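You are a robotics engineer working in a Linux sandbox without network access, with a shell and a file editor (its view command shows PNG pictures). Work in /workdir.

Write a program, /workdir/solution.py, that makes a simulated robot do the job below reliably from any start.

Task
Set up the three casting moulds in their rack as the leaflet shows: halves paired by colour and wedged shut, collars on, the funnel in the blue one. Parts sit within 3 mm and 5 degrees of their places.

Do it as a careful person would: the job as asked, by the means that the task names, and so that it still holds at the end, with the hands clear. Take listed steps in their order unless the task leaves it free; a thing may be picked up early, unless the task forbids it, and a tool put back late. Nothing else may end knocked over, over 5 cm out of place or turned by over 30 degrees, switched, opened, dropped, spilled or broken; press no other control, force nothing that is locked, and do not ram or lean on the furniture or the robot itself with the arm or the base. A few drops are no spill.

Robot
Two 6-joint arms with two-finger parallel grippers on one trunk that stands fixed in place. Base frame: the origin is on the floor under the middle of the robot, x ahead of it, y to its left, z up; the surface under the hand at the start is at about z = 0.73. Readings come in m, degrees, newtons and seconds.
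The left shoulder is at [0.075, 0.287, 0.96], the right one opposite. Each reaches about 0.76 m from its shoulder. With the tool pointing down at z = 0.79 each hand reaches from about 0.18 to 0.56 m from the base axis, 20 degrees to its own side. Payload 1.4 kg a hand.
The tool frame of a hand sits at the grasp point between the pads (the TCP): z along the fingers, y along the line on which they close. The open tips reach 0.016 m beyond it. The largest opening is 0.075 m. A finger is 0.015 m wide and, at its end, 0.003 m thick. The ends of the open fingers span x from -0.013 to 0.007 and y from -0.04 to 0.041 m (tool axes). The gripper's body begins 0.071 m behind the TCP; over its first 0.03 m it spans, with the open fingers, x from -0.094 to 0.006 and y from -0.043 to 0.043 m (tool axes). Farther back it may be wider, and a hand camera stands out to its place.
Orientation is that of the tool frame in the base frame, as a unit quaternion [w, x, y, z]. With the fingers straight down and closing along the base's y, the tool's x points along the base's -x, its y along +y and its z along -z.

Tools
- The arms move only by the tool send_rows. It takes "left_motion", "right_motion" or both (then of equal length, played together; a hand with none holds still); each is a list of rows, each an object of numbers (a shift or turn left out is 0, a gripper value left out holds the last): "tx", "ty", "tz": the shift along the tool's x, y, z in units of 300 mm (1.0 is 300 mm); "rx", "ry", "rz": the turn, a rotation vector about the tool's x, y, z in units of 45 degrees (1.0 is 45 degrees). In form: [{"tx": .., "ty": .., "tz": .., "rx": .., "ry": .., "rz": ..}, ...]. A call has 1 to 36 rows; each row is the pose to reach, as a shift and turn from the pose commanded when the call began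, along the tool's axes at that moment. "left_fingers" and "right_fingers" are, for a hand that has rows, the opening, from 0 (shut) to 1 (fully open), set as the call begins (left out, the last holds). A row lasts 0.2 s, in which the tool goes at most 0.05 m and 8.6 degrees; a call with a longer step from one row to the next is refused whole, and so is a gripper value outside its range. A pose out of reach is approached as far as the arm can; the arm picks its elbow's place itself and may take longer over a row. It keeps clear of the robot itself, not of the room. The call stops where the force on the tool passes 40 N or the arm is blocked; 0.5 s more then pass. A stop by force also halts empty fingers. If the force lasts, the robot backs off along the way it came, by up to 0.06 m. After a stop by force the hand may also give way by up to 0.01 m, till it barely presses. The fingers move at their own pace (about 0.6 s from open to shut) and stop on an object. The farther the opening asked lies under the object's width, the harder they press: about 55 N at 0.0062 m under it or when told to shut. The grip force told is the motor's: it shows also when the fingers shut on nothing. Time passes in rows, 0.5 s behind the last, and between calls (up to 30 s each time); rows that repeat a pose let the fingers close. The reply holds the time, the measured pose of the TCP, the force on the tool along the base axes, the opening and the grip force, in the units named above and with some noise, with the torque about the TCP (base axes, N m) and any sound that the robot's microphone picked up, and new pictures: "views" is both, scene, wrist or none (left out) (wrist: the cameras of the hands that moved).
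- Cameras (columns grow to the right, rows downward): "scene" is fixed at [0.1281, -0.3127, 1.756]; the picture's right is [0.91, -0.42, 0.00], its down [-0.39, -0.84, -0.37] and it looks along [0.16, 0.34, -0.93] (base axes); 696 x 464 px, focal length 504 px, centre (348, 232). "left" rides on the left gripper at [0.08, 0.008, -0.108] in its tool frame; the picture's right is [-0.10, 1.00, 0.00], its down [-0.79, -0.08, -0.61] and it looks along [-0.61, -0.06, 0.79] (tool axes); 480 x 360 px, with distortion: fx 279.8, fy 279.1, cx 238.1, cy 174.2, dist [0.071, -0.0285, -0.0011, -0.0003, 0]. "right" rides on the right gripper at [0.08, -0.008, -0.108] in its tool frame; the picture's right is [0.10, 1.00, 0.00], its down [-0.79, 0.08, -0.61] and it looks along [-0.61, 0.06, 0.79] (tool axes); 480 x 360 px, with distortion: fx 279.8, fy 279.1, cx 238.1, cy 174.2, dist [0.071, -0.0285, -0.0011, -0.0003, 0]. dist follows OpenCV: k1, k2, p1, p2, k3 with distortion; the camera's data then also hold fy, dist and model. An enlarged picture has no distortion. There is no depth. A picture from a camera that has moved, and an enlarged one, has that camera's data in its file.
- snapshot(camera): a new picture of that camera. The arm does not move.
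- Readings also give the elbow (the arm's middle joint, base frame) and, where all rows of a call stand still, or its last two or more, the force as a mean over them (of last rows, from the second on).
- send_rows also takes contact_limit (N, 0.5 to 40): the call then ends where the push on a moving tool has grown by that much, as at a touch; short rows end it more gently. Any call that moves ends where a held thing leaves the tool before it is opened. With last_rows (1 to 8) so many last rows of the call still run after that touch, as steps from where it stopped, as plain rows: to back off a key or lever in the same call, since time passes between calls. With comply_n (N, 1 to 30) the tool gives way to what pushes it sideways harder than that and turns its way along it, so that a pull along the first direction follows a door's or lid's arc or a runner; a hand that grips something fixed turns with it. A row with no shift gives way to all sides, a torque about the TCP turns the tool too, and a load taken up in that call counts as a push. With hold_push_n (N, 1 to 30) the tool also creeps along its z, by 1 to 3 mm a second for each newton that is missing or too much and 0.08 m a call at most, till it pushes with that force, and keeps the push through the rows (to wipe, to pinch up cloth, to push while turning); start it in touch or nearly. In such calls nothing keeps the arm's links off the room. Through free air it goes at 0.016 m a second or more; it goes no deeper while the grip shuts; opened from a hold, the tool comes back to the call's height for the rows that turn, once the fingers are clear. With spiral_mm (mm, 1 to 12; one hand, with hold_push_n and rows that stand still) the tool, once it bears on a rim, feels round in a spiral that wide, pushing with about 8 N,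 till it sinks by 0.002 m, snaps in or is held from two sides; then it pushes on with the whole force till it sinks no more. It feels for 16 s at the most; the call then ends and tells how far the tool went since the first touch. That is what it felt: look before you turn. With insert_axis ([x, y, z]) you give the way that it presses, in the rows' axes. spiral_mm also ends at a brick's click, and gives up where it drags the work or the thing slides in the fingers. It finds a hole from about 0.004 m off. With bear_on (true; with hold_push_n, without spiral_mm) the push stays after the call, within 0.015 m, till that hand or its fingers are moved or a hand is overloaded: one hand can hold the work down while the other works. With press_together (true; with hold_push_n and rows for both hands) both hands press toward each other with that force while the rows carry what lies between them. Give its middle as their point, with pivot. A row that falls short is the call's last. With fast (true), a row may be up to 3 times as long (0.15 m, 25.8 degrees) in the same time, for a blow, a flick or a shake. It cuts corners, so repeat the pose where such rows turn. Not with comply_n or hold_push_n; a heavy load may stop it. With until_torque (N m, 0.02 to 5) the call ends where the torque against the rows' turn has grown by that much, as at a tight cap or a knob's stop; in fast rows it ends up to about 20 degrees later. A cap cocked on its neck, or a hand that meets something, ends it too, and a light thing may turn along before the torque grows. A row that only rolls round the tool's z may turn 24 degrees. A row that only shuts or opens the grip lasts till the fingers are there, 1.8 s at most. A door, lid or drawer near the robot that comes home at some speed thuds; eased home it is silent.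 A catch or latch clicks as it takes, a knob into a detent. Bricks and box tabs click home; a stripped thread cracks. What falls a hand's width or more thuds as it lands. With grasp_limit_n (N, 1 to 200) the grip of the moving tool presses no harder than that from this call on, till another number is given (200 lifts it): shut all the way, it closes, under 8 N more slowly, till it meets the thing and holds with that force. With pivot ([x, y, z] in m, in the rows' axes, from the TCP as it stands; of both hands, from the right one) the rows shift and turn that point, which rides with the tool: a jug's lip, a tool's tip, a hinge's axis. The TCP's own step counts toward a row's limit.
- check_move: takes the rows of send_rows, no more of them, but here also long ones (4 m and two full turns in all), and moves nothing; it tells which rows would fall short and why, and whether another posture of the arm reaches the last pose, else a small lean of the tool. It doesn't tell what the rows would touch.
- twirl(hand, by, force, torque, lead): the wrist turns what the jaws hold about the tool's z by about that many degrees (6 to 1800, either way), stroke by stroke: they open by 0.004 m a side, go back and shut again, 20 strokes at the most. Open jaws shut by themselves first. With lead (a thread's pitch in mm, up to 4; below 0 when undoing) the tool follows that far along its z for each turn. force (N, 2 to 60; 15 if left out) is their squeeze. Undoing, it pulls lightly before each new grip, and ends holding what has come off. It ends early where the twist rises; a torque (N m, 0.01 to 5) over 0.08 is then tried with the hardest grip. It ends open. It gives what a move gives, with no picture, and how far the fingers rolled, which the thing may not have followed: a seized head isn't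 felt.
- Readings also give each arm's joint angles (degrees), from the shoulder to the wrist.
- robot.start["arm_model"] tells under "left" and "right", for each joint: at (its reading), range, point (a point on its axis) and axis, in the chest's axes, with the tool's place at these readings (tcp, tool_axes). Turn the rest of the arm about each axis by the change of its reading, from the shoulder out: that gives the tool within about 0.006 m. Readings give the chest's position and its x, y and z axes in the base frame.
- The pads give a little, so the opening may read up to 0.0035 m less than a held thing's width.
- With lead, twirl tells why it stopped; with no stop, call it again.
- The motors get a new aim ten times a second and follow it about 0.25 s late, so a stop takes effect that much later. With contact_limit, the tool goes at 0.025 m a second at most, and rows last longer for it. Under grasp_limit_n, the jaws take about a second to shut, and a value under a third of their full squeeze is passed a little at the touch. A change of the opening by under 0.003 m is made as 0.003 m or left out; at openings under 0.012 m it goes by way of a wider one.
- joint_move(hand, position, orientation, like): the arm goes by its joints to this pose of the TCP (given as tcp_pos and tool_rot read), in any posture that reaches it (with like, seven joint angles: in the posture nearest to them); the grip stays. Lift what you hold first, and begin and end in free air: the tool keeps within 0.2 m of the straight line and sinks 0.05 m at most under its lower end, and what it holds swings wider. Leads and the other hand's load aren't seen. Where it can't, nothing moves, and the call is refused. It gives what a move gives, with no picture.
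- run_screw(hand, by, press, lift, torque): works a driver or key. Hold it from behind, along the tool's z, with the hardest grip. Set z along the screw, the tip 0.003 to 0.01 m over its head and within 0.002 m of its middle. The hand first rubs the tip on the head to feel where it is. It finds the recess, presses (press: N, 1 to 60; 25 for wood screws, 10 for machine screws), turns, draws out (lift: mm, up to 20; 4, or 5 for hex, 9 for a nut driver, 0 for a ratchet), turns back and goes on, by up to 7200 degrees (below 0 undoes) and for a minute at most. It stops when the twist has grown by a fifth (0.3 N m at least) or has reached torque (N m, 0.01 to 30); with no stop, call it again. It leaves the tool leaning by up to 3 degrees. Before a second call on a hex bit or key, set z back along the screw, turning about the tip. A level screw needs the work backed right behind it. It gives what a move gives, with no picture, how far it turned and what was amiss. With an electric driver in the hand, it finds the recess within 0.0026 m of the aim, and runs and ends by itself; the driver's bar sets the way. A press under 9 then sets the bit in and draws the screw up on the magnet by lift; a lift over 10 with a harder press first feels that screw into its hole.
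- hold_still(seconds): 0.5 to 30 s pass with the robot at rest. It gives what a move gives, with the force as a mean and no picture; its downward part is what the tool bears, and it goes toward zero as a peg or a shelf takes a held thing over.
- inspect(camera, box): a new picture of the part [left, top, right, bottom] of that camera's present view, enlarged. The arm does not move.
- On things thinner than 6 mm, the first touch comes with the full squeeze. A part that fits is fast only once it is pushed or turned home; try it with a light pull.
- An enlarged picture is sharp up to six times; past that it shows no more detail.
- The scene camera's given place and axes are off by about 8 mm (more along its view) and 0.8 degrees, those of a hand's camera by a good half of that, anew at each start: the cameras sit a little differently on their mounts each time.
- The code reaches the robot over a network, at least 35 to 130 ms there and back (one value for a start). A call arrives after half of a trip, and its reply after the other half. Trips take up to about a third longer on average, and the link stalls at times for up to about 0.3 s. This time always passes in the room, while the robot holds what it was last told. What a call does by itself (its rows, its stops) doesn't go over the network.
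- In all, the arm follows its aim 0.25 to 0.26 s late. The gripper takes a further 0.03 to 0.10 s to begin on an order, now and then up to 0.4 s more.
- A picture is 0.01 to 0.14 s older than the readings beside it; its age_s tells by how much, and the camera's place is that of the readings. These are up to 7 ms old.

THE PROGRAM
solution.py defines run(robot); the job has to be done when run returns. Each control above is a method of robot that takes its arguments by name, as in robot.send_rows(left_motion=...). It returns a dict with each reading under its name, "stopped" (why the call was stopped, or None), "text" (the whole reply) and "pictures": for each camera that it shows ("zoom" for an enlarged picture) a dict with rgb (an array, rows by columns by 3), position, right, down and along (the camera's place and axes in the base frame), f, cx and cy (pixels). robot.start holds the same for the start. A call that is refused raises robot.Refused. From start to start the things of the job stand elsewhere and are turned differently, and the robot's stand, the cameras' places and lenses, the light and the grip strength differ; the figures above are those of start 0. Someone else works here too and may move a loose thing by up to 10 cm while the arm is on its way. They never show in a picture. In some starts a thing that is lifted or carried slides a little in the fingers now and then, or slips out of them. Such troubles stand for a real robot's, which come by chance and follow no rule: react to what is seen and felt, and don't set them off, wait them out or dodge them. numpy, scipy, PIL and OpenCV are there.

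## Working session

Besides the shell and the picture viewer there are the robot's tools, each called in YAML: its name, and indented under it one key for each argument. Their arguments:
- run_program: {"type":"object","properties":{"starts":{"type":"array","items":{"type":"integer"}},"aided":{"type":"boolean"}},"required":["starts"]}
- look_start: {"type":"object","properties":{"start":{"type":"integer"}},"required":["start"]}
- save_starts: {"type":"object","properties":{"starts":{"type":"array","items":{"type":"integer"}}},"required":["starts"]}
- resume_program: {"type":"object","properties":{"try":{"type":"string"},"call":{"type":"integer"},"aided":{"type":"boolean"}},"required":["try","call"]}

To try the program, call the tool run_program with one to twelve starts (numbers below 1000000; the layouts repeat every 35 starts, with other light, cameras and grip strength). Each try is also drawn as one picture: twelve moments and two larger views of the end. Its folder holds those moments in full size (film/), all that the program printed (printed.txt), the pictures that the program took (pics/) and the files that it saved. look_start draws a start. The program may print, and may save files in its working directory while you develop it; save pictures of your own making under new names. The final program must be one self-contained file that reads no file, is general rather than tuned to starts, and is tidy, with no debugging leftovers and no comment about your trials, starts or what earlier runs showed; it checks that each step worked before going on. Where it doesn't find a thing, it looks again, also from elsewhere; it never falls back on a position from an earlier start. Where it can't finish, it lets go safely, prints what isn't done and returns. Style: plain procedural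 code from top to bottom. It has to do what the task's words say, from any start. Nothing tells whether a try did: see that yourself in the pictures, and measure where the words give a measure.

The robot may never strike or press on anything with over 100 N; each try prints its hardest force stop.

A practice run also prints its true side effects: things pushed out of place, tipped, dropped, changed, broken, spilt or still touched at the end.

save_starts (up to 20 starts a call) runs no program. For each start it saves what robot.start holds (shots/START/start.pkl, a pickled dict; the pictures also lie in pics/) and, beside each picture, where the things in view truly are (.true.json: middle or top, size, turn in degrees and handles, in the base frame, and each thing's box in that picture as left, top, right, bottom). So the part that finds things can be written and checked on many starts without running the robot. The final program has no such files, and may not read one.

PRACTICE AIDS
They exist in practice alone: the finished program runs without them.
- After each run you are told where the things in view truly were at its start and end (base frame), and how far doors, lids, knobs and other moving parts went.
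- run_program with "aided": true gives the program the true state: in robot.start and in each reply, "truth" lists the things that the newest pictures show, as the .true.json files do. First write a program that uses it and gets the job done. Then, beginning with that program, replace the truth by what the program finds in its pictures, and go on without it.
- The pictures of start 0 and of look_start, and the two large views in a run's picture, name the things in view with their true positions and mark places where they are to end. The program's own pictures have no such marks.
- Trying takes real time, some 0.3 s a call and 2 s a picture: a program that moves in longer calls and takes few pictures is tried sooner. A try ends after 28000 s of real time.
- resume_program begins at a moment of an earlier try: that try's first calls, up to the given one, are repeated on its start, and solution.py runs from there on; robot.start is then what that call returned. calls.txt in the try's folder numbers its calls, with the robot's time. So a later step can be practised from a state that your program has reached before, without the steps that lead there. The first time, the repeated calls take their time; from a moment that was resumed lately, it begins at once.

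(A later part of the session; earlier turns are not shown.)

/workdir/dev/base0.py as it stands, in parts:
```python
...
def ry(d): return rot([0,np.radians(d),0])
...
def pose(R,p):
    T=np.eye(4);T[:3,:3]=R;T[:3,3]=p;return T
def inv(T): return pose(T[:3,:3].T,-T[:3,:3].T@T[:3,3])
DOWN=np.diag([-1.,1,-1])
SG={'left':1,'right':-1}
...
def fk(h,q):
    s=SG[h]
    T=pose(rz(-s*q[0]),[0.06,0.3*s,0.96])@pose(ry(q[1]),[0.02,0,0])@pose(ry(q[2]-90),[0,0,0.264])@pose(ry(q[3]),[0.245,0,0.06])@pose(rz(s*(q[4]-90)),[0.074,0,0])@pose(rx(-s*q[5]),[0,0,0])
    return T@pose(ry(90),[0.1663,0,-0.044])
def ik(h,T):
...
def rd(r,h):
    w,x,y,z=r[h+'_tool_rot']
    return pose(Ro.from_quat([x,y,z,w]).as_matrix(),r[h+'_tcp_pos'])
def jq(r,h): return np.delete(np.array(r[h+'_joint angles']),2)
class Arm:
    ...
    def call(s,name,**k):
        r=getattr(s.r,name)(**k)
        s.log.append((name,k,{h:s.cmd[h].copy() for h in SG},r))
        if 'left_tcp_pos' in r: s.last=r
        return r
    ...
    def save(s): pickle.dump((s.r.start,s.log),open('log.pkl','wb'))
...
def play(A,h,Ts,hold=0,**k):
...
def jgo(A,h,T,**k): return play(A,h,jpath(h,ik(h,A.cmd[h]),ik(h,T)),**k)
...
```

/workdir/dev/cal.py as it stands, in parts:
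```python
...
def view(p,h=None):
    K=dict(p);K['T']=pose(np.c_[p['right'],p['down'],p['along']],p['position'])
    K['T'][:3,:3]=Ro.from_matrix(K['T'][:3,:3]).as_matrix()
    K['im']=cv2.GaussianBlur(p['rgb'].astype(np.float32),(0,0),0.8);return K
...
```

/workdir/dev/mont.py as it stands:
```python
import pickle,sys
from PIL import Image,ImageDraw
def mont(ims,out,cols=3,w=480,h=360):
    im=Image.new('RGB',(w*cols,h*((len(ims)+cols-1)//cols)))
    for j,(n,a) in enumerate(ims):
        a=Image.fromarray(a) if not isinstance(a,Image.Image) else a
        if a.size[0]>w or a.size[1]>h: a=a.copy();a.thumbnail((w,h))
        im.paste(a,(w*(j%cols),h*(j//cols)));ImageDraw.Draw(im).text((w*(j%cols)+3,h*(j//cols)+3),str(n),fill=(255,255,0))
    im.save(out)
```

View /workdir/tmp/a.png

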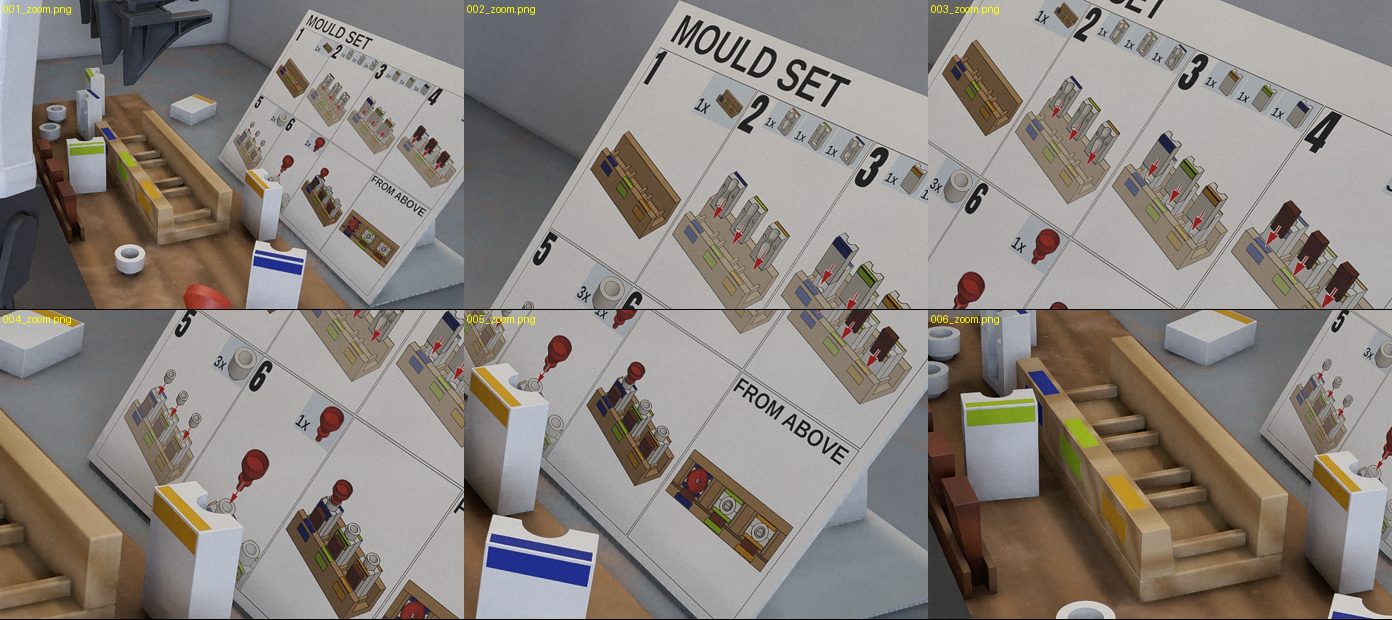

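View /workdir/tmp/b.png

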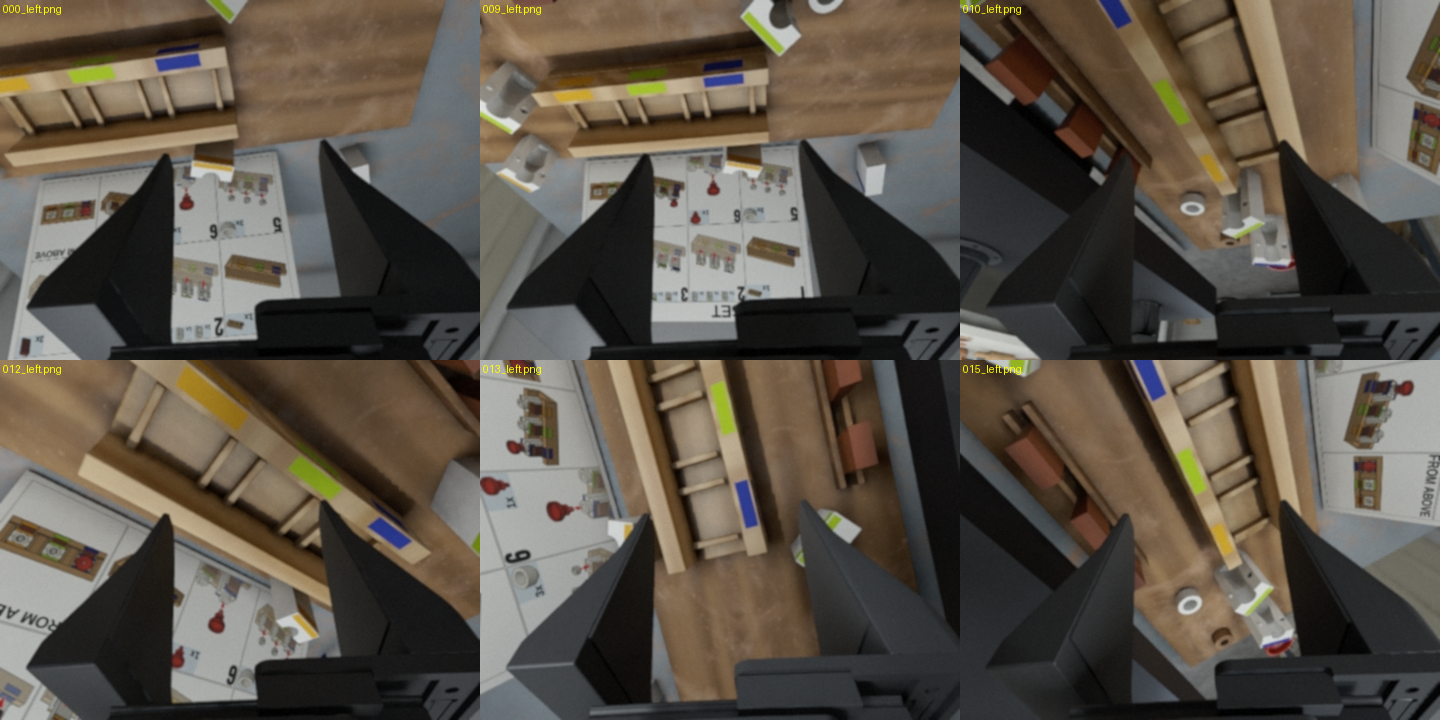

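```bash
cd /workdir && python -c "
exec(open('dev/mont.py').read())
import glob
fs=sorted(glob.glob('runs/007_start0/pics/*_zoom.png'))
print(len(fs))
mont([(f[-12:],Image.open(f)) for f in fs[:20]],'tmp/a.png',5,300,225)
"; cat dev/e3.py; cat dev/e2.py | head -50
```

```text
40
def zoomat(A,p,tg,size,tag):
    v=np.array(tg)-p['position'];z=v@p['along']
    u=p['cx']+p['f']*(v@p['right'])/z;w=p['cy']+p['f']*(v@p['down'])/z;s=max(39,p['f']*size/z/2)
    if not(0<u<696 and 0<w<464):return
    r=A.call('inspect',camera='scene',box=[int(max(0,u-s*1.5)),int(max(0,w-s)),int(min(696,u+s*1.5)),int(min(464,w+s))])
    r['tag']=tag
def run(robot):
    A=Arm(robot);p=robot.start['pictures']['scene']
    for h in SG: zoomat(A,p,(rd(robot.start,h)@[-.02,0,-.08,1])[:3],.26,'hand '+h)
    for h in SG:
        jgo(A,h,fk(h,np.array([10.,-5,95,80,90,0])),hold=2,views='wrist')
    for h in SG:
        jgo(A,h,fk(h,np.array([-50.,-20,100,80,90,0])))
    r=A.call('snapshot',camera='scene')
    seen={}
    for t in r['truth']:
        n=t['name']
        if 'leaflet' in n or 'board' in n: continue
        seen[n]=seen.get(n,0)+1
        if 'rack' in n:
            zoomat(A,p,t['centre'],.3,t)
            for s in (-1,1): zoomat(A,p,np.array(t['centre'])+rz(t['yaw'])@[s*.1,0,0],.13,t)
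        elif seen[n]==1 or 'wedge' in n or t['tilt']: zoomat(A,p,t['centre'],.11,t)
    A.save()
def lookpose(h,tg,az,el,dist):
    # tool pose that puts tg in the upper middle of the picture
    d=np.array([np.cos(np.radians(az))*np.cos(np.radians(el)),np.sin(np.radians(az))*np.cos(np.radians(el)),-np.sin(np.radians(el))])
    C=camT(h);v=C[:3,:3]@np.array([0,-0.3,1]);v/=np.linalg.norm(v)
    R0=Ro.align_vectors([d],[v])[0].as_matrix();best=None
    for roll in range(0,360,10):
        R=rot(d*np.radians(roll))@R0
        T=pose(R,np.array(tg)-d*dist-R@C[:3,3])
        if ok(h,T,4) and T[2,3]>0.865 and (T@[0,0,-0.1,1])[2]>0.9 and (T@[-0.1,0,-0.07,1])[2]>0.87 and T[0,3]<0.52 and (T@C)[2,3]>0.87:
            sc=R[2,2]
            if best is None or sc<best[0]: best=(sc,T)
def zoomat(A,h,tg,size):
    p=A.last['pictures'][h];v=np.array(tg)-p['position'];z=v@p['along']
    u=p['cx']+p['f']*(v@p['right'])/z;w=p['cy']+p['f']*(v@p['down'])/z;s=p['f']*size/z/2
    A.call('inspect',camera=h,box=[int(max(0,u-s*4/3)),int(max(0,w-s)),int(min(480,u+s*4/3)),int(min(360,w+s))])
def run(robot):
    A=Arm(robot)
    jgo(A,'right',pose(rz(-40)@ry(-20)@DOWN,[0.3,-0.45,1.05]))
    jobs=[('left',(.392,.352,.79),.11,[(-60,40),(-20,55),(20,80),(70,45),(110,45),(-90,60)]),('left',(.277,.398,.79),.11,[(130,40),(-50,40),(41,60),(0,85)]),('left',(.438,.233,.79),.11,[(-10,45),(-30,65),(-110,60)]),('left',(.25,.244,.755),.07,[(-60,35),(0,85)]),('left',(.206,.105,.77),.12,[(-90,35),(-90,60),(-130,45),(-50,45),(0,88)]),('left',(.369,.15,.77),.15,[(-90,35),(-90,60),(-50,50),(-130,50),(0,85)]),
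    ('right',(.352,-.36,.77),.1,[(0,35),(0,60),(0,88),(-80,35)]),('right',(.25,-.335,.755),.08,[(0,88),(-70,45)]),('right',(.403,-.271,.79),.11,[(50,45),(-40,50),(-130,55)]),('right',(.324,-.21,.79),.11,[(60,40),(-115,50)]),('right',(.369,-.09,.77),.15,[(90,35),(90,60),(50,50),(130,50)])]
    for h,tg,size,views in jobs:
        if h=='right' and A.cmd['left'][1,3]<.45: jgo(A,'left',pose(rz(40)@ry(-20)@DOWN,[0.3,0.5,1.05]))
        for az,el in views:
            for dist in (.2,.23,.26,.3):
                T=lookpose(h,tg,az,el,dist)
                if T is not None:break
            if T is None: print('no',tg,az,el);continue
            q0,q1=ik(h,A.cmd[h]),ik(h,T)
            if min(t[2,3] for t in jpath(h,q0,q1))<0.86:
                qm=(q0+q1)/2;qm[1]-=15;play(A,h,jpath(h,q0,qm))
            r=jgo(A,h,T,hold=2,views='wrist');print(len(A.log)-1,h,tg,az,el,dist,*A.err(h))
            zoomat(A,h,tg,size)
    A.save()
```

View /workdir/tmp/a.png

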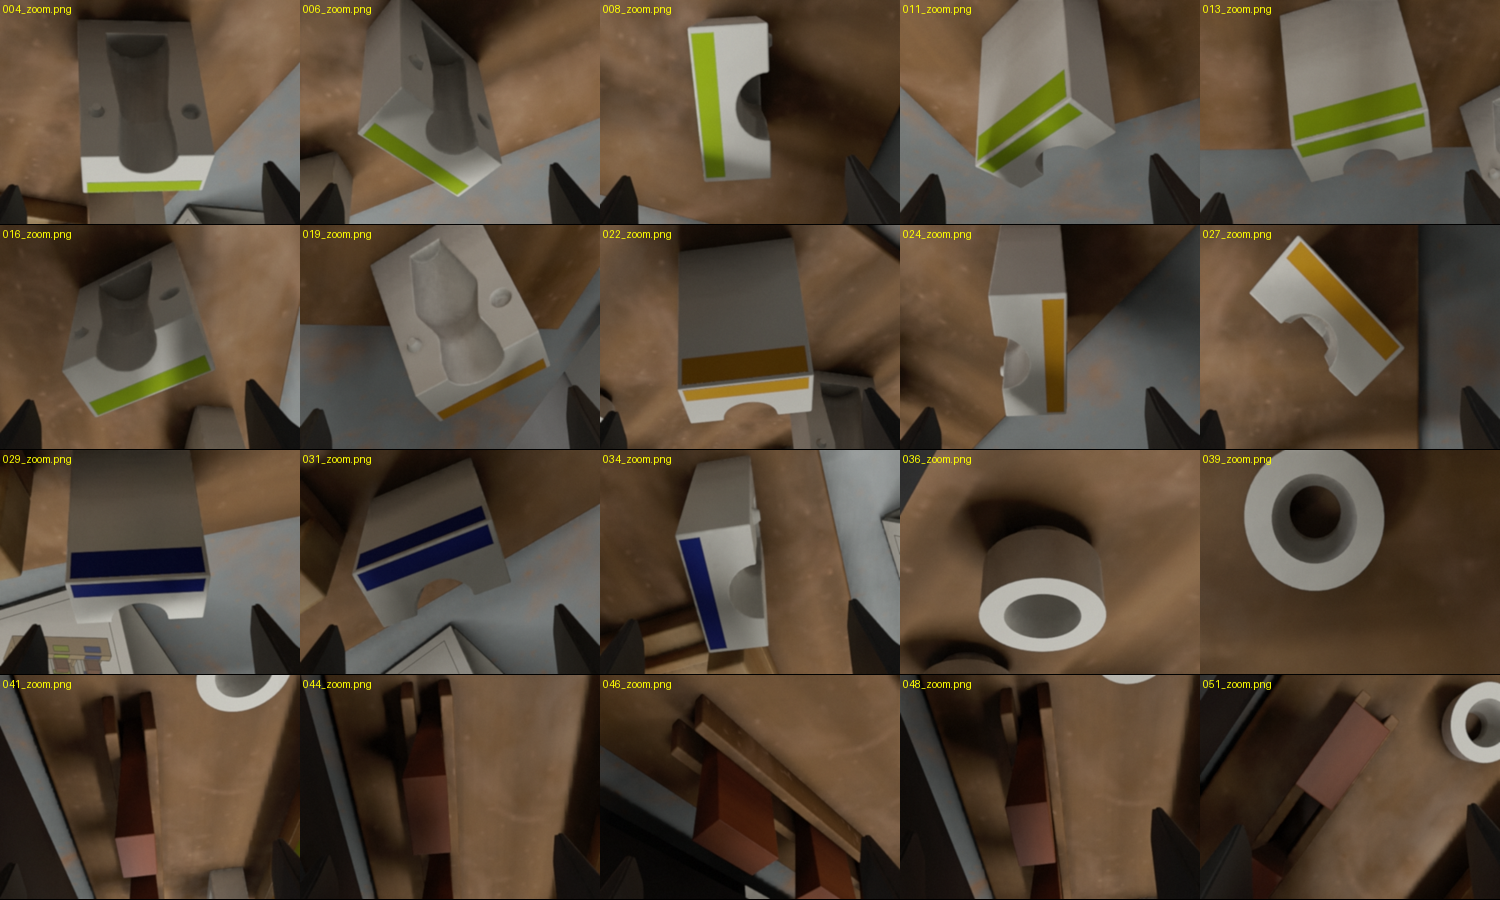

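```bash
cd /workdir && cat > tmp/f1.py <<'E'
exec(open('dev/base0.py').read())
import cv2
from PIL import Image
im=np.full((900,1500,3),255,np.uint8)
for ri,run in enumerate(['009_start10','009_start6','009_start4','009_start18']):
    st,log=pickle.load(open(f'runs/{run}/log.pkl','rb'))
    for h in SG:
        prev=jq(st,h);D=[]
        for n,k,c,r in log:
            if n=='send_rows' and h+'_motion' in k:
                q=jq(r,h);qc=ik(h,c[h])
                if 'out of reach' not in r['text'] and k.get('views'): 
                    T=fk(h,q);D.append((qc-q,q-prev,q))
                prev=q
        e=np.array([d[0] for d in D]);dq=np.array([d[1] for d in D]);q=np.array([d[2] for d in D])
        print(run,h,len(D))
        for j in range(6):
            o=np.argsort(dq[:,j])
            if ri<2 and h=='left': print('  J',j+1,' '.join('%d:%.2f'%(dq[i,j],e[i,j]) for i in o))
E
python tmp/f1.py; python - <<'E'
import pickle
st,log=pickle.load(open('/workdir/runs/009_start10/log.pkl','rb'))
r=log[9][3];print(r['text']);print({k:v for k,v in r.items() if k not in('pictures','text','truth')});print({k:v for k,v in r['pictures']['left'].items() if k!='rgb'})
E
```

```text
009_start10 left 17
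  J 1 -43:-0.51 -23:-0.16 -20:-0.23 -12:-0.31 -9:-0.12 -3:-0.14 -3:-0.32 -3:-0.19 -3:-0.26 4:0.23 6:0.27 10:0.28 11:0.34 23:0.04 38:0.12 53:0.15 75:-0.10
  J 2 -38:-0.13 -30:-0.07 -21:-0.89 -18:-0.51 -11:-0.67 -11:-0.77 -8:-0.45 -6:-0.70 0:-0.50 4:-0.10 6:0.56 6:0.48 10:0.92 17:0.32 28:-0.02 40:0.01 56:1.35
  J 3 -47:-1.34 -22:0.23 -20:0.21 -19:-0.90 -9:-0.15 -6:0.10 -2:-0.20 -1:-0.04 0:0.40 0:0.52 3:1.10 8:0.21 17:0.06 19:0.34 21:0.49 26:0.87 35:-0.77
  J 4 -28:-0.61 -27:-0.57 -10:-0.66 -7:0.08 -6:-0.08 -5:0.93 -4:-0.40 -2:-0.11 0:-0.31 1:-0.70 5:-0.19 6:0.21 6:-0.24 7:0.13 8:0.54 14:0.00 24:0.49
  J 5 -33:-0.28 -26:-0.42 -17:-0.24 -15:-0.23 -14:-0.14 -7:-0.39 -4:-0.24 -3:-0.29 -1:-0.28 0:0.20 4:0.52 6:0.49 10:-0.02 14:0.40 22:0.49 34:0.47 43:0.48
  J 6 -182:-0.39 -132:-0.32 -128:-0.49 -102:-0.39 -78:-0.33 -66:-0.49 -30:-0.27 -8:-0.83 -3:-0.30 24:0.10 25:0.24 27:0.25 78:0.38 101:0.08 151:0.08 161:0.31 204:0.54
009_start10 right 17
009_start6 left 17
  J 1 -38:-0.29 -23:-0.36 -19:-0.45 -18:-0.27 -12:-0.21 -10:-0.15 -8:-0.21 -2:-0.18 1:0.19 6:0.14 9:0.38 10:0.15 11:0.22 21:0.04 35:0.16 49:0.24 74:-0.20
  J 2 -39:-0.64 -37:-0.25 -19:-0.34 -17:-0.40 -9:-0.57 -9:-0.86 -5:-0.78 -4:-0.64 -2:-0.80 2:0.27 4:0.20 7:0.52 8:0.69 9:0.78 26:0.95 46:0.62 55:0.63
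  J 3 -53:-0.31 -31:-0.71 -22:-0.88 -20:-0.81 -7:-0.42 -6:-0.44 -5:-0.27 -4:-0.03 -2:-0.73 2:-0.02 4:0.40 20:0.21 22:0.26 22:0.34 22:-0.18 28:0.50 49:0.48
  J 4 -27:-0.21 -26:-0.32 -16:-0.43 -13:-0.09 -10:0.07 -4:-0.09 -3:0.30 -1:0.10 0:0.20 0:0.04 1:0.17 3:0.17 8:0.43 8:0.51 9:0.01 11:0.56 29:0.23
  J 5 -32:-0.61 -26:-0.36 -20:-0.52 -19:-0.22 -15:-0.20 -14:-0.46 -13:-0.24 -5:-0.10 -1:-0.42 0:0.00 6:0.20 7:0.14 13:0.30 14:0.49 22:0.39 36:0.22 44:0.32
  J 6 -138:-0.21 -135:-0.66 -124:-0.02 -96:-0.27 -78:-0.17 -76:-0.44 -65:-0.27 -34:-0.27 -2:-0.10 -1:-0.17 23:0.18 25:-0.20 27:0.55 77:0.28 148:0.22 160:0.30 203:0.36
009_start6 right 17
009_start4 left 17
009_start4 right 6
009_start18 left 17
009_start18 right 17
time_s: 16.3
left_tcp_pos: [0.3365, 0.0139, 0.9093]
left_tool_rot: [-0.009, -0.378, 0.926, 0.013]
left_ft_force: [-0.9, 1.3, 0.4]
left_mean force: [-0.76, 0.91, 0.75]
left_torque: [-0.01, 0.02, 0.0]
left_opening: 0.0749
left_grasp_force: 0.0
left_joint angles: [39.6, 31.6, 0.0, 80.4, 69.9, 89.8, 83.9]
left_elbow: [0.182, 0.199, 1.185]
right_tcp_pos: [0.1874, -0.4543, 1.0697]
right_tool_rot: [0.159, 0.417, 0.892, -0.076]
right_ft_force: [0.7, -0.8, 1.4]
right_mean force: [1.3, -0.85, 1.36]
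right_torque: [-0.03, 0.04, -0.03]
right_opening: 0.0749
right_grasp_force: 0.0
right_joint angles: [-50.4, -20.5, 0.0, 100.1, 80.1, 90.1, -0.3]
right_elbow: [0.0139, -0.2439, 1.207]
left joints allow a turn about the tool's z of: [210.0, -30.0]
chest position: [0.0, -0.0001, 0.96]
chest axes: [[1.0, 0.0, 0.0], [0.0, 1.0, 0.0], [0.0, 0.0, 1.0]]
{'stopped': None, 'time_s': 16.3, 'left_tcp_pos': [0.3365, 0.0139, 0.9093], 'left_tool_rot': [-0.009, -0.378, 0.926, 0.013], 'left_ft_force': [-0.9, 1.3, 0.4], 'left_mean force': [-0.76, 0.91, 0.75], 'left_torque': [-0.01, 0.02, 0.0], 'left_opening': 0.0749, 'left_grasp_force': 0.0, 'left_joint angles': [39.6, 31.6, 0.0, 80.4, 69.9, 89.8, 83.9], 'left_elbow': [0.182, 0.199, 1.185], 'right_tcp_pos': [0.1874, -0.4543, 1.0697], 'right_tool_rot': [0.159, 0.417, 0.892, -0.076], 'right_ft_force': [0.7, -0.8, 1.4], 'right_mean force': [1.3, -0.85, 1.36], 'right_torque': [-0.03, 0.04, -0.03], 'right_opening': 0.0749, 'right_grasp_force': 0.0, 'right_joint angles': [-50.4, -20.5, 0.0, 100.1, 80.1, 90.1, -0.3], 'right_elbow': [0.0139, -0.2439, 1.207], "left joints allow a turn about the tool's z of": [210.0, -30.0], 'chest position': [0.0, -0.0001, 0.96], 'chest axes': [[1.0, 0.0, 0.0], [0.0, 1.0, 0.0], [0.0, 0.0, 1.0]]}
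{'position': array([ 0.2773, -0.0387,  1.0193]), 'right': array([-0.6247,  0.7803,  0.0301]), 'down': array([0.634 , 0.4844, 0.6029]), 'along': array([ 0.4558,  0.3957, -0.7973]), 'f': 279.8, 'cx': 238.1, 'cy': 174.2, 'fy': 279.1, 'dist': array([ 0.071 , -0.0285, -0.0011, -0.0003,  0.    ]), 'model': 'radial', 'age_s': 0.026}
```

```bash
cd /workdir && cat > dev/e5.py <<'E'
def run(robot):
    A=Arm(robot)
    jgo(A,'right',fk('right',np.array([-50.,-20,100,80,90,0])))
    h='left'
    T0=pose(ry(-10)@DOWN,[.38,.08,.90])
    jgo(A,h,T0,hold=2)
    q0=ik(h,T0)
    def show(tag):
        T=rd(A.last,h);print(tag,'c',np.round(ik(h,A.cmd[h])-q0,2),'r',np.round(ik(h,T)-q0,2),'p',np.round((T[:3,3]-T0[:3,3])*1000,1),A.last[h+'_ft_force'],A.last['time_s'])
    show('0')
    for v in [.2,.4,.6,.8,1,1.2,1.4,1.2,1,.8,.6,.4,.2,0,-.2,-.4,-.6,-.6,-.6]:
        play(A,h,[fk(h,q0+v)]);show('step %.1f'%v)
    A.call('hold_still',seconds=3);show('wait')
    for rep in range(2):
        play(A,h,[fk(h,q0+3*(1-2*rep))],hold=1)
        play(A,h,[fk(h,q0+a) for a in (-1.2,-1.2,1,1,-.8,-.8,.65,.65,-.5,-.5,.4,.4,-.3,-.3,.2,.2,0)]);show('degauss')
    for k in range(1,6):
        play(A,h,[pose(T0[:3,:3],T0[:3,3]-[0,0,.002*k])]);show('down')
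    A.save()
E
cat dev/base0.py dev/e5.py > solution.py
```

```text
(no output)
```

run_program:
  starts: [0,2]
  aided: true

```text
start 0: the program crashed; ended at 23 s after 23 calls; force stops 0; side effects: none; picture: runs/010_start0/film.png
truly, at the start (base frame, m): blue-striped mould half middle [0.438, 0.233, 0.784], turned 79.0 degrees; blue-striped mould half middle [0.276, -0.083, 0.784], turned -89.0 degrees; wooden wedge middle [0.206, 0.105, 0.777], turned -90.0 degrees; pouring collar middle [0.25, 0.244, 0.755], turned -77.0 degrees; green-striped mould half middle [0.392, 0.352, 0.784], turned -159.0 degrees; green-striped mould half middle [0.403, -0.271, 0.784], turned -42.0 degrees; wooden wedge middle [0.206, 0.03, 0.777], turned -90.0 degrees; pouring collar middle [0.258, 0.167, 0.755], turned 140.0 degrees; yellow-striped mould half middle [0.277, 0.398, 0.784], turned 41.0 degrees; yellow-striped mould half middle [0.324, -0.21, 0.784], turned -27.0 degrees; wooden wedge middle [0.206, -0.045, 0.777], turned -90.0 degrees; pouring collar middle [0.25, -0.256, 0.755], turned -115.0 degrees; slip funnel middle [0.352, -0.36, 0.772], turned 59.0 degrees; casting rack middle [0.369, 0.03, 0.777], turned -90.0 degrees; casting mould board middle [0.325, 0.03, 0.748], turned -90.0 degrees; casting mould leaflet middle [0.643, 0.004, 0.863], turned -81.0 degrees
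truly, at the end (base frame, m): blue-striped mould half middle [0.438, 0.233, 0.784], turned 79.0 degrees; blue-striped mould half middle [0.276, -0.083, 0.784], turned -89.0 degrees; wooden wedge middle [0.206, 0.105, 0.777], turned -90.0 degrees; pouring collar middle [0.25, 0.244, 0.755], turned -77.0 degrees; green-striped mould half middle [0.392, 0.352, 0.784], turned -159.0 degrees; green-striped mould half middle [0.403, -0.271, 0.784], turned -42.0 degrees; wooden wedge middle [0.206, 0.03, 0.777], turned -90.0 degrees; pouring collar middle [0.258, 0.167, 0.755], turned 140.0 degrees; yellow-striped mould half middle [0.277, 0.398, 0.784], turned 41.0 degrees; yellow-striped mould half middle [0.324, -0.21, 0.784], turned -27.0 degrees; wooden wedge middle [0.206, -0.045, 0.777], turned -90.0 degrees; pouring collar middle [0.25, -0.256, 0.755], turned -115.0 degrees; slip funnel middle [0.352, -0.36, 0.772], turned 59.0 degrees; casting rack middle [0.369, 0.03, 0.777], turned -90.0 degrees; casting mould board middle [0.325, 0.03, 0.748], turned -90.0 degrees; casting mould leaflet middle [0.643, 0.004, 0.863], turned -81.0 degrees
0.72 1.23 1.31 0.89 0.86] p [-12.9   3.3  -9.6] [-3.1, 1.9, 0.2] 9.2
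step 1.4 c [1.4 1.4 1.4 1.4 1.4 1.4] r [1.13 0.81 1.39 1.34 0.87 1.03] p [-14.4   2.9 -10.8] [-1.7, 1.2, 0.2] 10.0
step 1.2 c [1.2 1.2 1.2 1.2 1.2 1.2] r [1.19 0.95 1.17 1.39 1.04 1.08] p [-13.7   2.5 -10.8] [-1.0, 2.1, 0.2] 10.8
step 1.0 c [1. 1. 1. 1. 1. 1.] r [1.17 0.97 1.15 1.14 1.07 1.16] p [-12.6   2.  -10.9] [-3.9, 3.3, -1.3] 11.6
step 0.8 c [0.8 0.8 0.8 0.8 0.8 0.8] r [0.91 0.83 1.36 0.86 0.77 1.02] p [-11.9   2.6 -10.9] [-3.4, 1.6, -1.0] 12.4
step 0.6 c [0.6 0.6 0.6 0.6 0.6 0.6] r [0.81 0.83 1.13 0.75 0.7  0.91] p [-10.3   2.1 -10. ] [-0.4, -0.1, -1.8] 13.2
step 0.4 c [0.4 0.4 0.4 0.4 0.4 0.4] r [0.51 0.79 0.81 0.45 0.55 0.81] p [-6.9  1.8 -8.5] [0.9, -1.2, -1.6] 14.0
step 0.2 c [0.2 0.2 0.2 0.2 0.2 0.2] r [0.49 0.77 0.67 0.11 0.44 0.42] p [-5.2  0.7 -7.8] [0.4, -1.7, -0.6] 14.8
step 0.0 c [-0.  0.  0. -0.  0.  0.] r [0.28 0.65 0.33 0.06 0.48 0.41] p [-2.5  0.8 -5.6] [1.3, -1.2, -1.6] 15.6
step -0.2 c [-0.2 -0.2 -0.2 -0.2 -0.2 -0.2] r [-0.01  0.61  0.14 -0.04 -0.02  0.37] p [-1.   0.4 -4.5] [-3.9, 1.4, -2.1] 16.4
step -0.4 c [-0.4 -0.4 -0.4 -0.4 -0.4 -0.4] r [-0.21  0.44 -0.15 -0.05 -0.07 -0.19] p [ 1.1  0.9 -2.2] [1.9, -2.5, -0.5] 17.2
step -0.6 c [-0.6 -0.6 -0.6 -0.6 -0.6 -0.6] r [-0.29  0.35 -0.48 -0.2  -0.11 -0.18] p [ 3.4 -0.1 -0.2] [3.0, -2.1, -0.9] 18.0
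step -0.6 c [-0.6 -0.6 -0.6 -0.6 -0.6 -0.6] r [-0.29  0.36 -0.46 -0.22 -0.11 -0.18] p [ 3.4 -0.1 -0.3] [0.7, -1.6, -0.6] 18.8
step -0.6 c [-0.6 -0.6 -0.6 -0.6 -0.6 -0.6] r [-0.29  0.35 -0.48 -0.2  -0.11 -0.18] p [ 3.4 -0.1 -0.2] [0.9, 0.0, -1.2] 19.6
wait c [-0.6 -0.6 -0.6 -0.6 -0.6 -0.6] r [-0.28  0.29 -0.43 -0.28 -0.05 -0.18] p [ 3.6 -0.1  0. ] [0.3, -1.0, -0.7] 23.2
Traceback (most recent call last):
  File "solution.py", line 101, in run
    play(A,h,[fk(h,q0+3*(1-2*rep))],hold=1)
    ~~~~^^^^^^^^^^^^^^^^^^^^^^^^^^^^^^^^^^^
  File "solution.py", line 74, in play
    r=A.call('send_rows',**kk)
  File "solution.py", line 43, in call
    r=getattr(s.r,name)(**k)
Refused: row 1 steps farther than a row can; nothing moved

start 2: the program crashed; ended at 23 s after 23 calls; force stops 0; side effects: none; picture: runs/010_start2/film.png
truly, at the start (base frame, m): blue-striped mould half middle [0.32, 0.414, 0.784], turned -42.0 degrees; blue-striped mould half middle [0.475, -0.252, 0.784], turned 85.0 degrees; wooden wedge middle [0.206, 0.105, 0.777], turned -90.0 degrees; pouring collar middle [0.262, 0.291, 0.755], turned -111.0 degrees; green-striped mould half middle [0.402, 0.358, 0.784], turned -133.0 degrees; green-striped mould half middle [0.376, -0.163, 0.784], turned -158.0 degrees; wooden wedge middle [0.206, 0.03, 0.777], turned -90.0 degrees; pouring collar middle [0.246, 0.174, 0.755], turned 162.0 degrees; yellow-striped mould half middle [0.353, 0.273, 0.784], turned -111.0 degrees; yellow-striped mould half middle [0.327, -0.353, 0.784], turned 38.0 degrees; wooden wedge middle [0.206, -0.045, 0.777], turned -90.0 degrees; pouring collar middle [0.292, -0.2, 0.755], turned 124.0 degrees; slip funnel middle [0.25, -0.335, 0.773],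 turned -90.0 degrees; casting rack middle [0.369, 0.03, 0.777], turned -90.0 degrees; casting mould board middle [0.325, 0.03, 0.748], turned -90.0 degrees; casting mould leaflet middle [0.612, 0.105, 0.863], turned -92.0 degrees
truly, at the end (base frame, m): blue-striped mould half middle [0.32, 0.414, 0.784], turned -42.0 degrees; blue-striped mould half middle [0.475, -0.252, 0.784], turned 85.0 degrees; wooden wedge middle [0.206, 0.105, 0.777], turned -90.0 degrees; pouring collar middle [0.262, 0.291, 0.755], turned -111.0 degrees; green-striped mould half middle [0.402, 0.358, 0.784], turned -133.0 degrees; green-striped mould half middle [0.376, -0.163, 0.784], turned -158.0 degrees; pouring collar middle [0.246, 0.174, 0.755], turned 162.0 degrees; yellow-striped mould half middle [0.353, 0.273, 0.784], turned -111.0 degrees; yellow-striped mould half middle [0.327, -0.353, 0.784], turned 38.0 degrees; slip funnel middle [0.25, -0.335, 0.773], turned -90.0 degrees; casting rack middle [0.369, 0.03, 0.777], turned -90.0 degrees; casting mould board middle [0.325, 0.03, 0.748], turned -90.0 degrees; casting mould leaflet middle [0.612, 0.105, 0.863], turned -92.0 degrees; kiln stack board middle [0.445, 0.03, 0.579], turned -90.0 degrees
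2 1.2] r [0.88 0.57 0.99 1.11 0.85 0.62] p [-10.7   2.6  -7.7] [0.5, 0.7, 1.1] 9.2
step 1.4 c [1.4 1.4 1.4 1.4 1.4 1.4] r [1.2  0.98 1.22 1.54 1.16 0.99] p [-14.3   3.3 -11.1] [-1.9, 2.2, -0.2] 9.9
step 1.2 c [1.2 1.2 1.2 1.2 1.2 1.2] r [1.14 0.89 1.26 1.41 1.13 1.04] p [-13.8   3.3 -10.8] [-1.0, 1.6, 0.3] 10.7
step 1.0 c [1. 1. 1. 1. 1. 1.] r [0.97 0.89 1.25 1.26 1.09 1.08] p [-12.6   3.7 -10.8] [-0.9, 0.7, 0.4] 11.5
step 0.8 c [0.8 0.8 0.8 0.8 0.8 0.8] r [0.98 0.97 0.96 0.96 1.16 1.06] p [-10.3   2.3 -10.2] [-2.6, 0.9, -1.2] 12.3
step 0.6 c [0.6 0.6 0.6 0.6 0.6 0.6] r [0.79 0.93 0.81 0.97 0.7  1.  ] p [-9.7  1.8 -9.3] [0.8, -0.3, -0.4] 13.1
step 0.4 c [0.4 0.4 0.4 0.4 0.4 0.4] r [0.65 0.83 0.88 0.47 0.74 0.48] p [-7.5  2.  -9. ] [0.9, -2.4, -1.4] 13.8
step 0.2 c [0.2 0.2 0.2 0.2 0.2 0.2] r [0.33 0.9  0.63 0.52 0.36 0.29] p [-6.1  2.4 -8.4] [-0.2, -0.4, -1.2] 14.6
step 0.0 c [-0.  0.  0. -0.  0.  0.] r [0.23 0.61 0.37 0.08 0.31 0.26] p [-2.8  0.9 -5.5] [-0.4, -0.7, -1.2] 15.4
step -0.2 c [-0.2 -0.2 -0.2 -0.2 -0.2 -0.2] r [-0.04  0.73 -0.13  0.34 -0.07  0.01] p [-1.3  0.9 -4.1] [-0.3, 0.4, -1.6] 16.1
step -0.4 c [-0.4 -0.4 -0.4 -0.4 -0.4 -0.4] r [-0.16  0.3  -0.15 -0.11 -0.17  0.09] p [ 1.1 -0.1 -1.3] [-0.3, 1.0, -1.2] 16.9
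step -0.6 c [-0.6 -0.6 -0.6 -0.6 -0.6 -0.6] r [-0.34  0.13 -0.35 -0.28 -0.17 -0.47] p [3.4 0.3 0.7] [4.4, -4.0, 0.7] 17.7
step -0.6 c [-0.6 -0.6 -0.6 -0.6 -0.6 -0.6] r [-0.33  0.14 -0.35 -0.29 -0.17 -0.45] p [3.4 0.2 0.6] [1.0, -1.7, -1.3] 18.5
step -0.6 c [-0.6 -0.6 -0.6 -0.6 -0.6 -0.6] r [-0.33  0.14 -0.35 -0.29 -0.17 -0.45] p [3.4 0.2 0.6] [0.1, -0.6, -1.2] 19.2
wait c [-0.6 -0.6 -0.6 -0.6 -0.6 -0.6] r [-0.32  0.08 -0.3  -0.37 -0.11 -0.45] p [3.6 0.2 0.8] [-0.3, -0.9, -1.2] 22.8
Traceback (most recent call last):
  File "solution.py", line 101, in run
    play(A,h,[fk(h,q0+3*(1-2*rep))],hold=1)
    ~~~~^^^^^^^^^^^^^^^^^^^^^^^^^^^^^^^^^^^
  File "solution.py", line 74, in play
    r=A.call('send_rows',**kk)
  File "solution.py", line 43, in call
    r=getattr(s.r,name)(**k)
Refused: row 1 steps farther than a row can; nothing moved
```

```bash
cd /workdir && cat > tmp/h1.py <<'E'
exec(open('dev/cal.py').read())
out=[]
for h in SG:
    acc=[];mx=[]
    for s in range(35):
        d=pickle.load(open(f'shots/{s}/start.pkl','rb'));p=d['pictures'][h]
        Km=np.array([[p['f'],0,p['cx']-.5],[0,p['fy'],p['cy']-.5],[0,0,1]])
        im=cv2.undistort(p['rgb'],Km,np.array(p['dist']),None,np.array([[280,0,239.5],[0,280,179.5],[0,0,1.]]))
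        acc.append(im)
        if s<4: print(h,p['f'],p['cx'],p['cy'],p['dist'],(inv(rd(d,h))@view(p)['T'])[:3].round(4).tolist())
    acc=np.array(acc).astype(float)
    out.append((h,cv2.resize((255*(acc.mean(0)/255)**.5).astype(np.uint8),None,fx=1.5,fy=1.5)))
    out.append((h,cv2.resize((255*(acc[3]/255)**.45).astype(np.uint8),None,fx=1.5,fy=1.5,interpolation=cv2.INTER_CUBIC)))
mont(out,'tmp/a.png',2,720,540)
E
python tmp/h1.py
```

```text
left 279.8 238.1 174.2 [ 0.071  -0.0285 -0.0011 -0.0003  0.    ] [[-0.0953, -0.7881, -0.6082, 0.0799], [0.9954, -0.0755, -0.0582, 0.0071], [-0.0, -0.611, 0.7917, -0.1089]]
left 279.8 238.1 174.2 [ 0.071  -0.0285 -0.0011 -0.0003  0.    ] [[-0.0988, -0.7875, -0.6083, 0.0794], [0.9951, -0.0782, -0.0603, 0.0076], [-0.0001, -0.6113, 0.7914, -0.1089]]
left 279.8 238.1 174.2 [ 0.071  -0.0285 -0.0011 -0.0003  0.    ] [[-0.0978, -0.7875, -0.6085, 0.0797], [0.9952, -0.0781, -0.0589, 0.008], [-0.0012, -0.6113, 0.7914, -0.1095]]
left 279.8 238.1 174.2 [ 0.071  -0.0285 -0.0011 -0.0003  0.    ] [[-0.0948, -0.7866, -0.6102, 0.0799], [0.9955, -0.0748, -0.0582, 0.0081], [0.0001, -0.6129, 0.7901, -0.1087]]
right 279.8 238.1 174.2 [ 0.071  -0.0285 -0.0011 -0.0003  0.    ] [[0.099, -0.7873, -0.6085, 0.0809], [0.9951, 0.0785, 0.0603, -0.008], [0.0002, -0.6115, 0.7912, -0.108]]
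right 279.8 238.1 174.2 [ 0.071  -0.0285 -0.0011 -0.0003  0.    ] [[0.0964, -0.7871, -0.6093, 0.08], [0.9953, 0.0767, 0.0583, -0.0081], [0.0009, -0.6121, 0.7908, -0.1079]]
right 279.8 238.1 174.2 [ 0.071  -0.0285 -0.0011 -0.0003  0.    ] [[0.0963, -0.7877, -0.6085, 0.0788], [0.9954, 0.0756, 0.0596, -0.0071], [-0.0009, -0.6114, 0.7913, -0.1078]]
right 279.8 238.1 174.2 [ 0.071  -0.0285 -0.0011 -0.0003  0.    ] [[0.0984, -0.7862, -0.61, 0.0793], [0.9952, 0.0772, 0.0609, -0.0074], [-0.0007, -0.6131, 0.79, -0.1077]]
```

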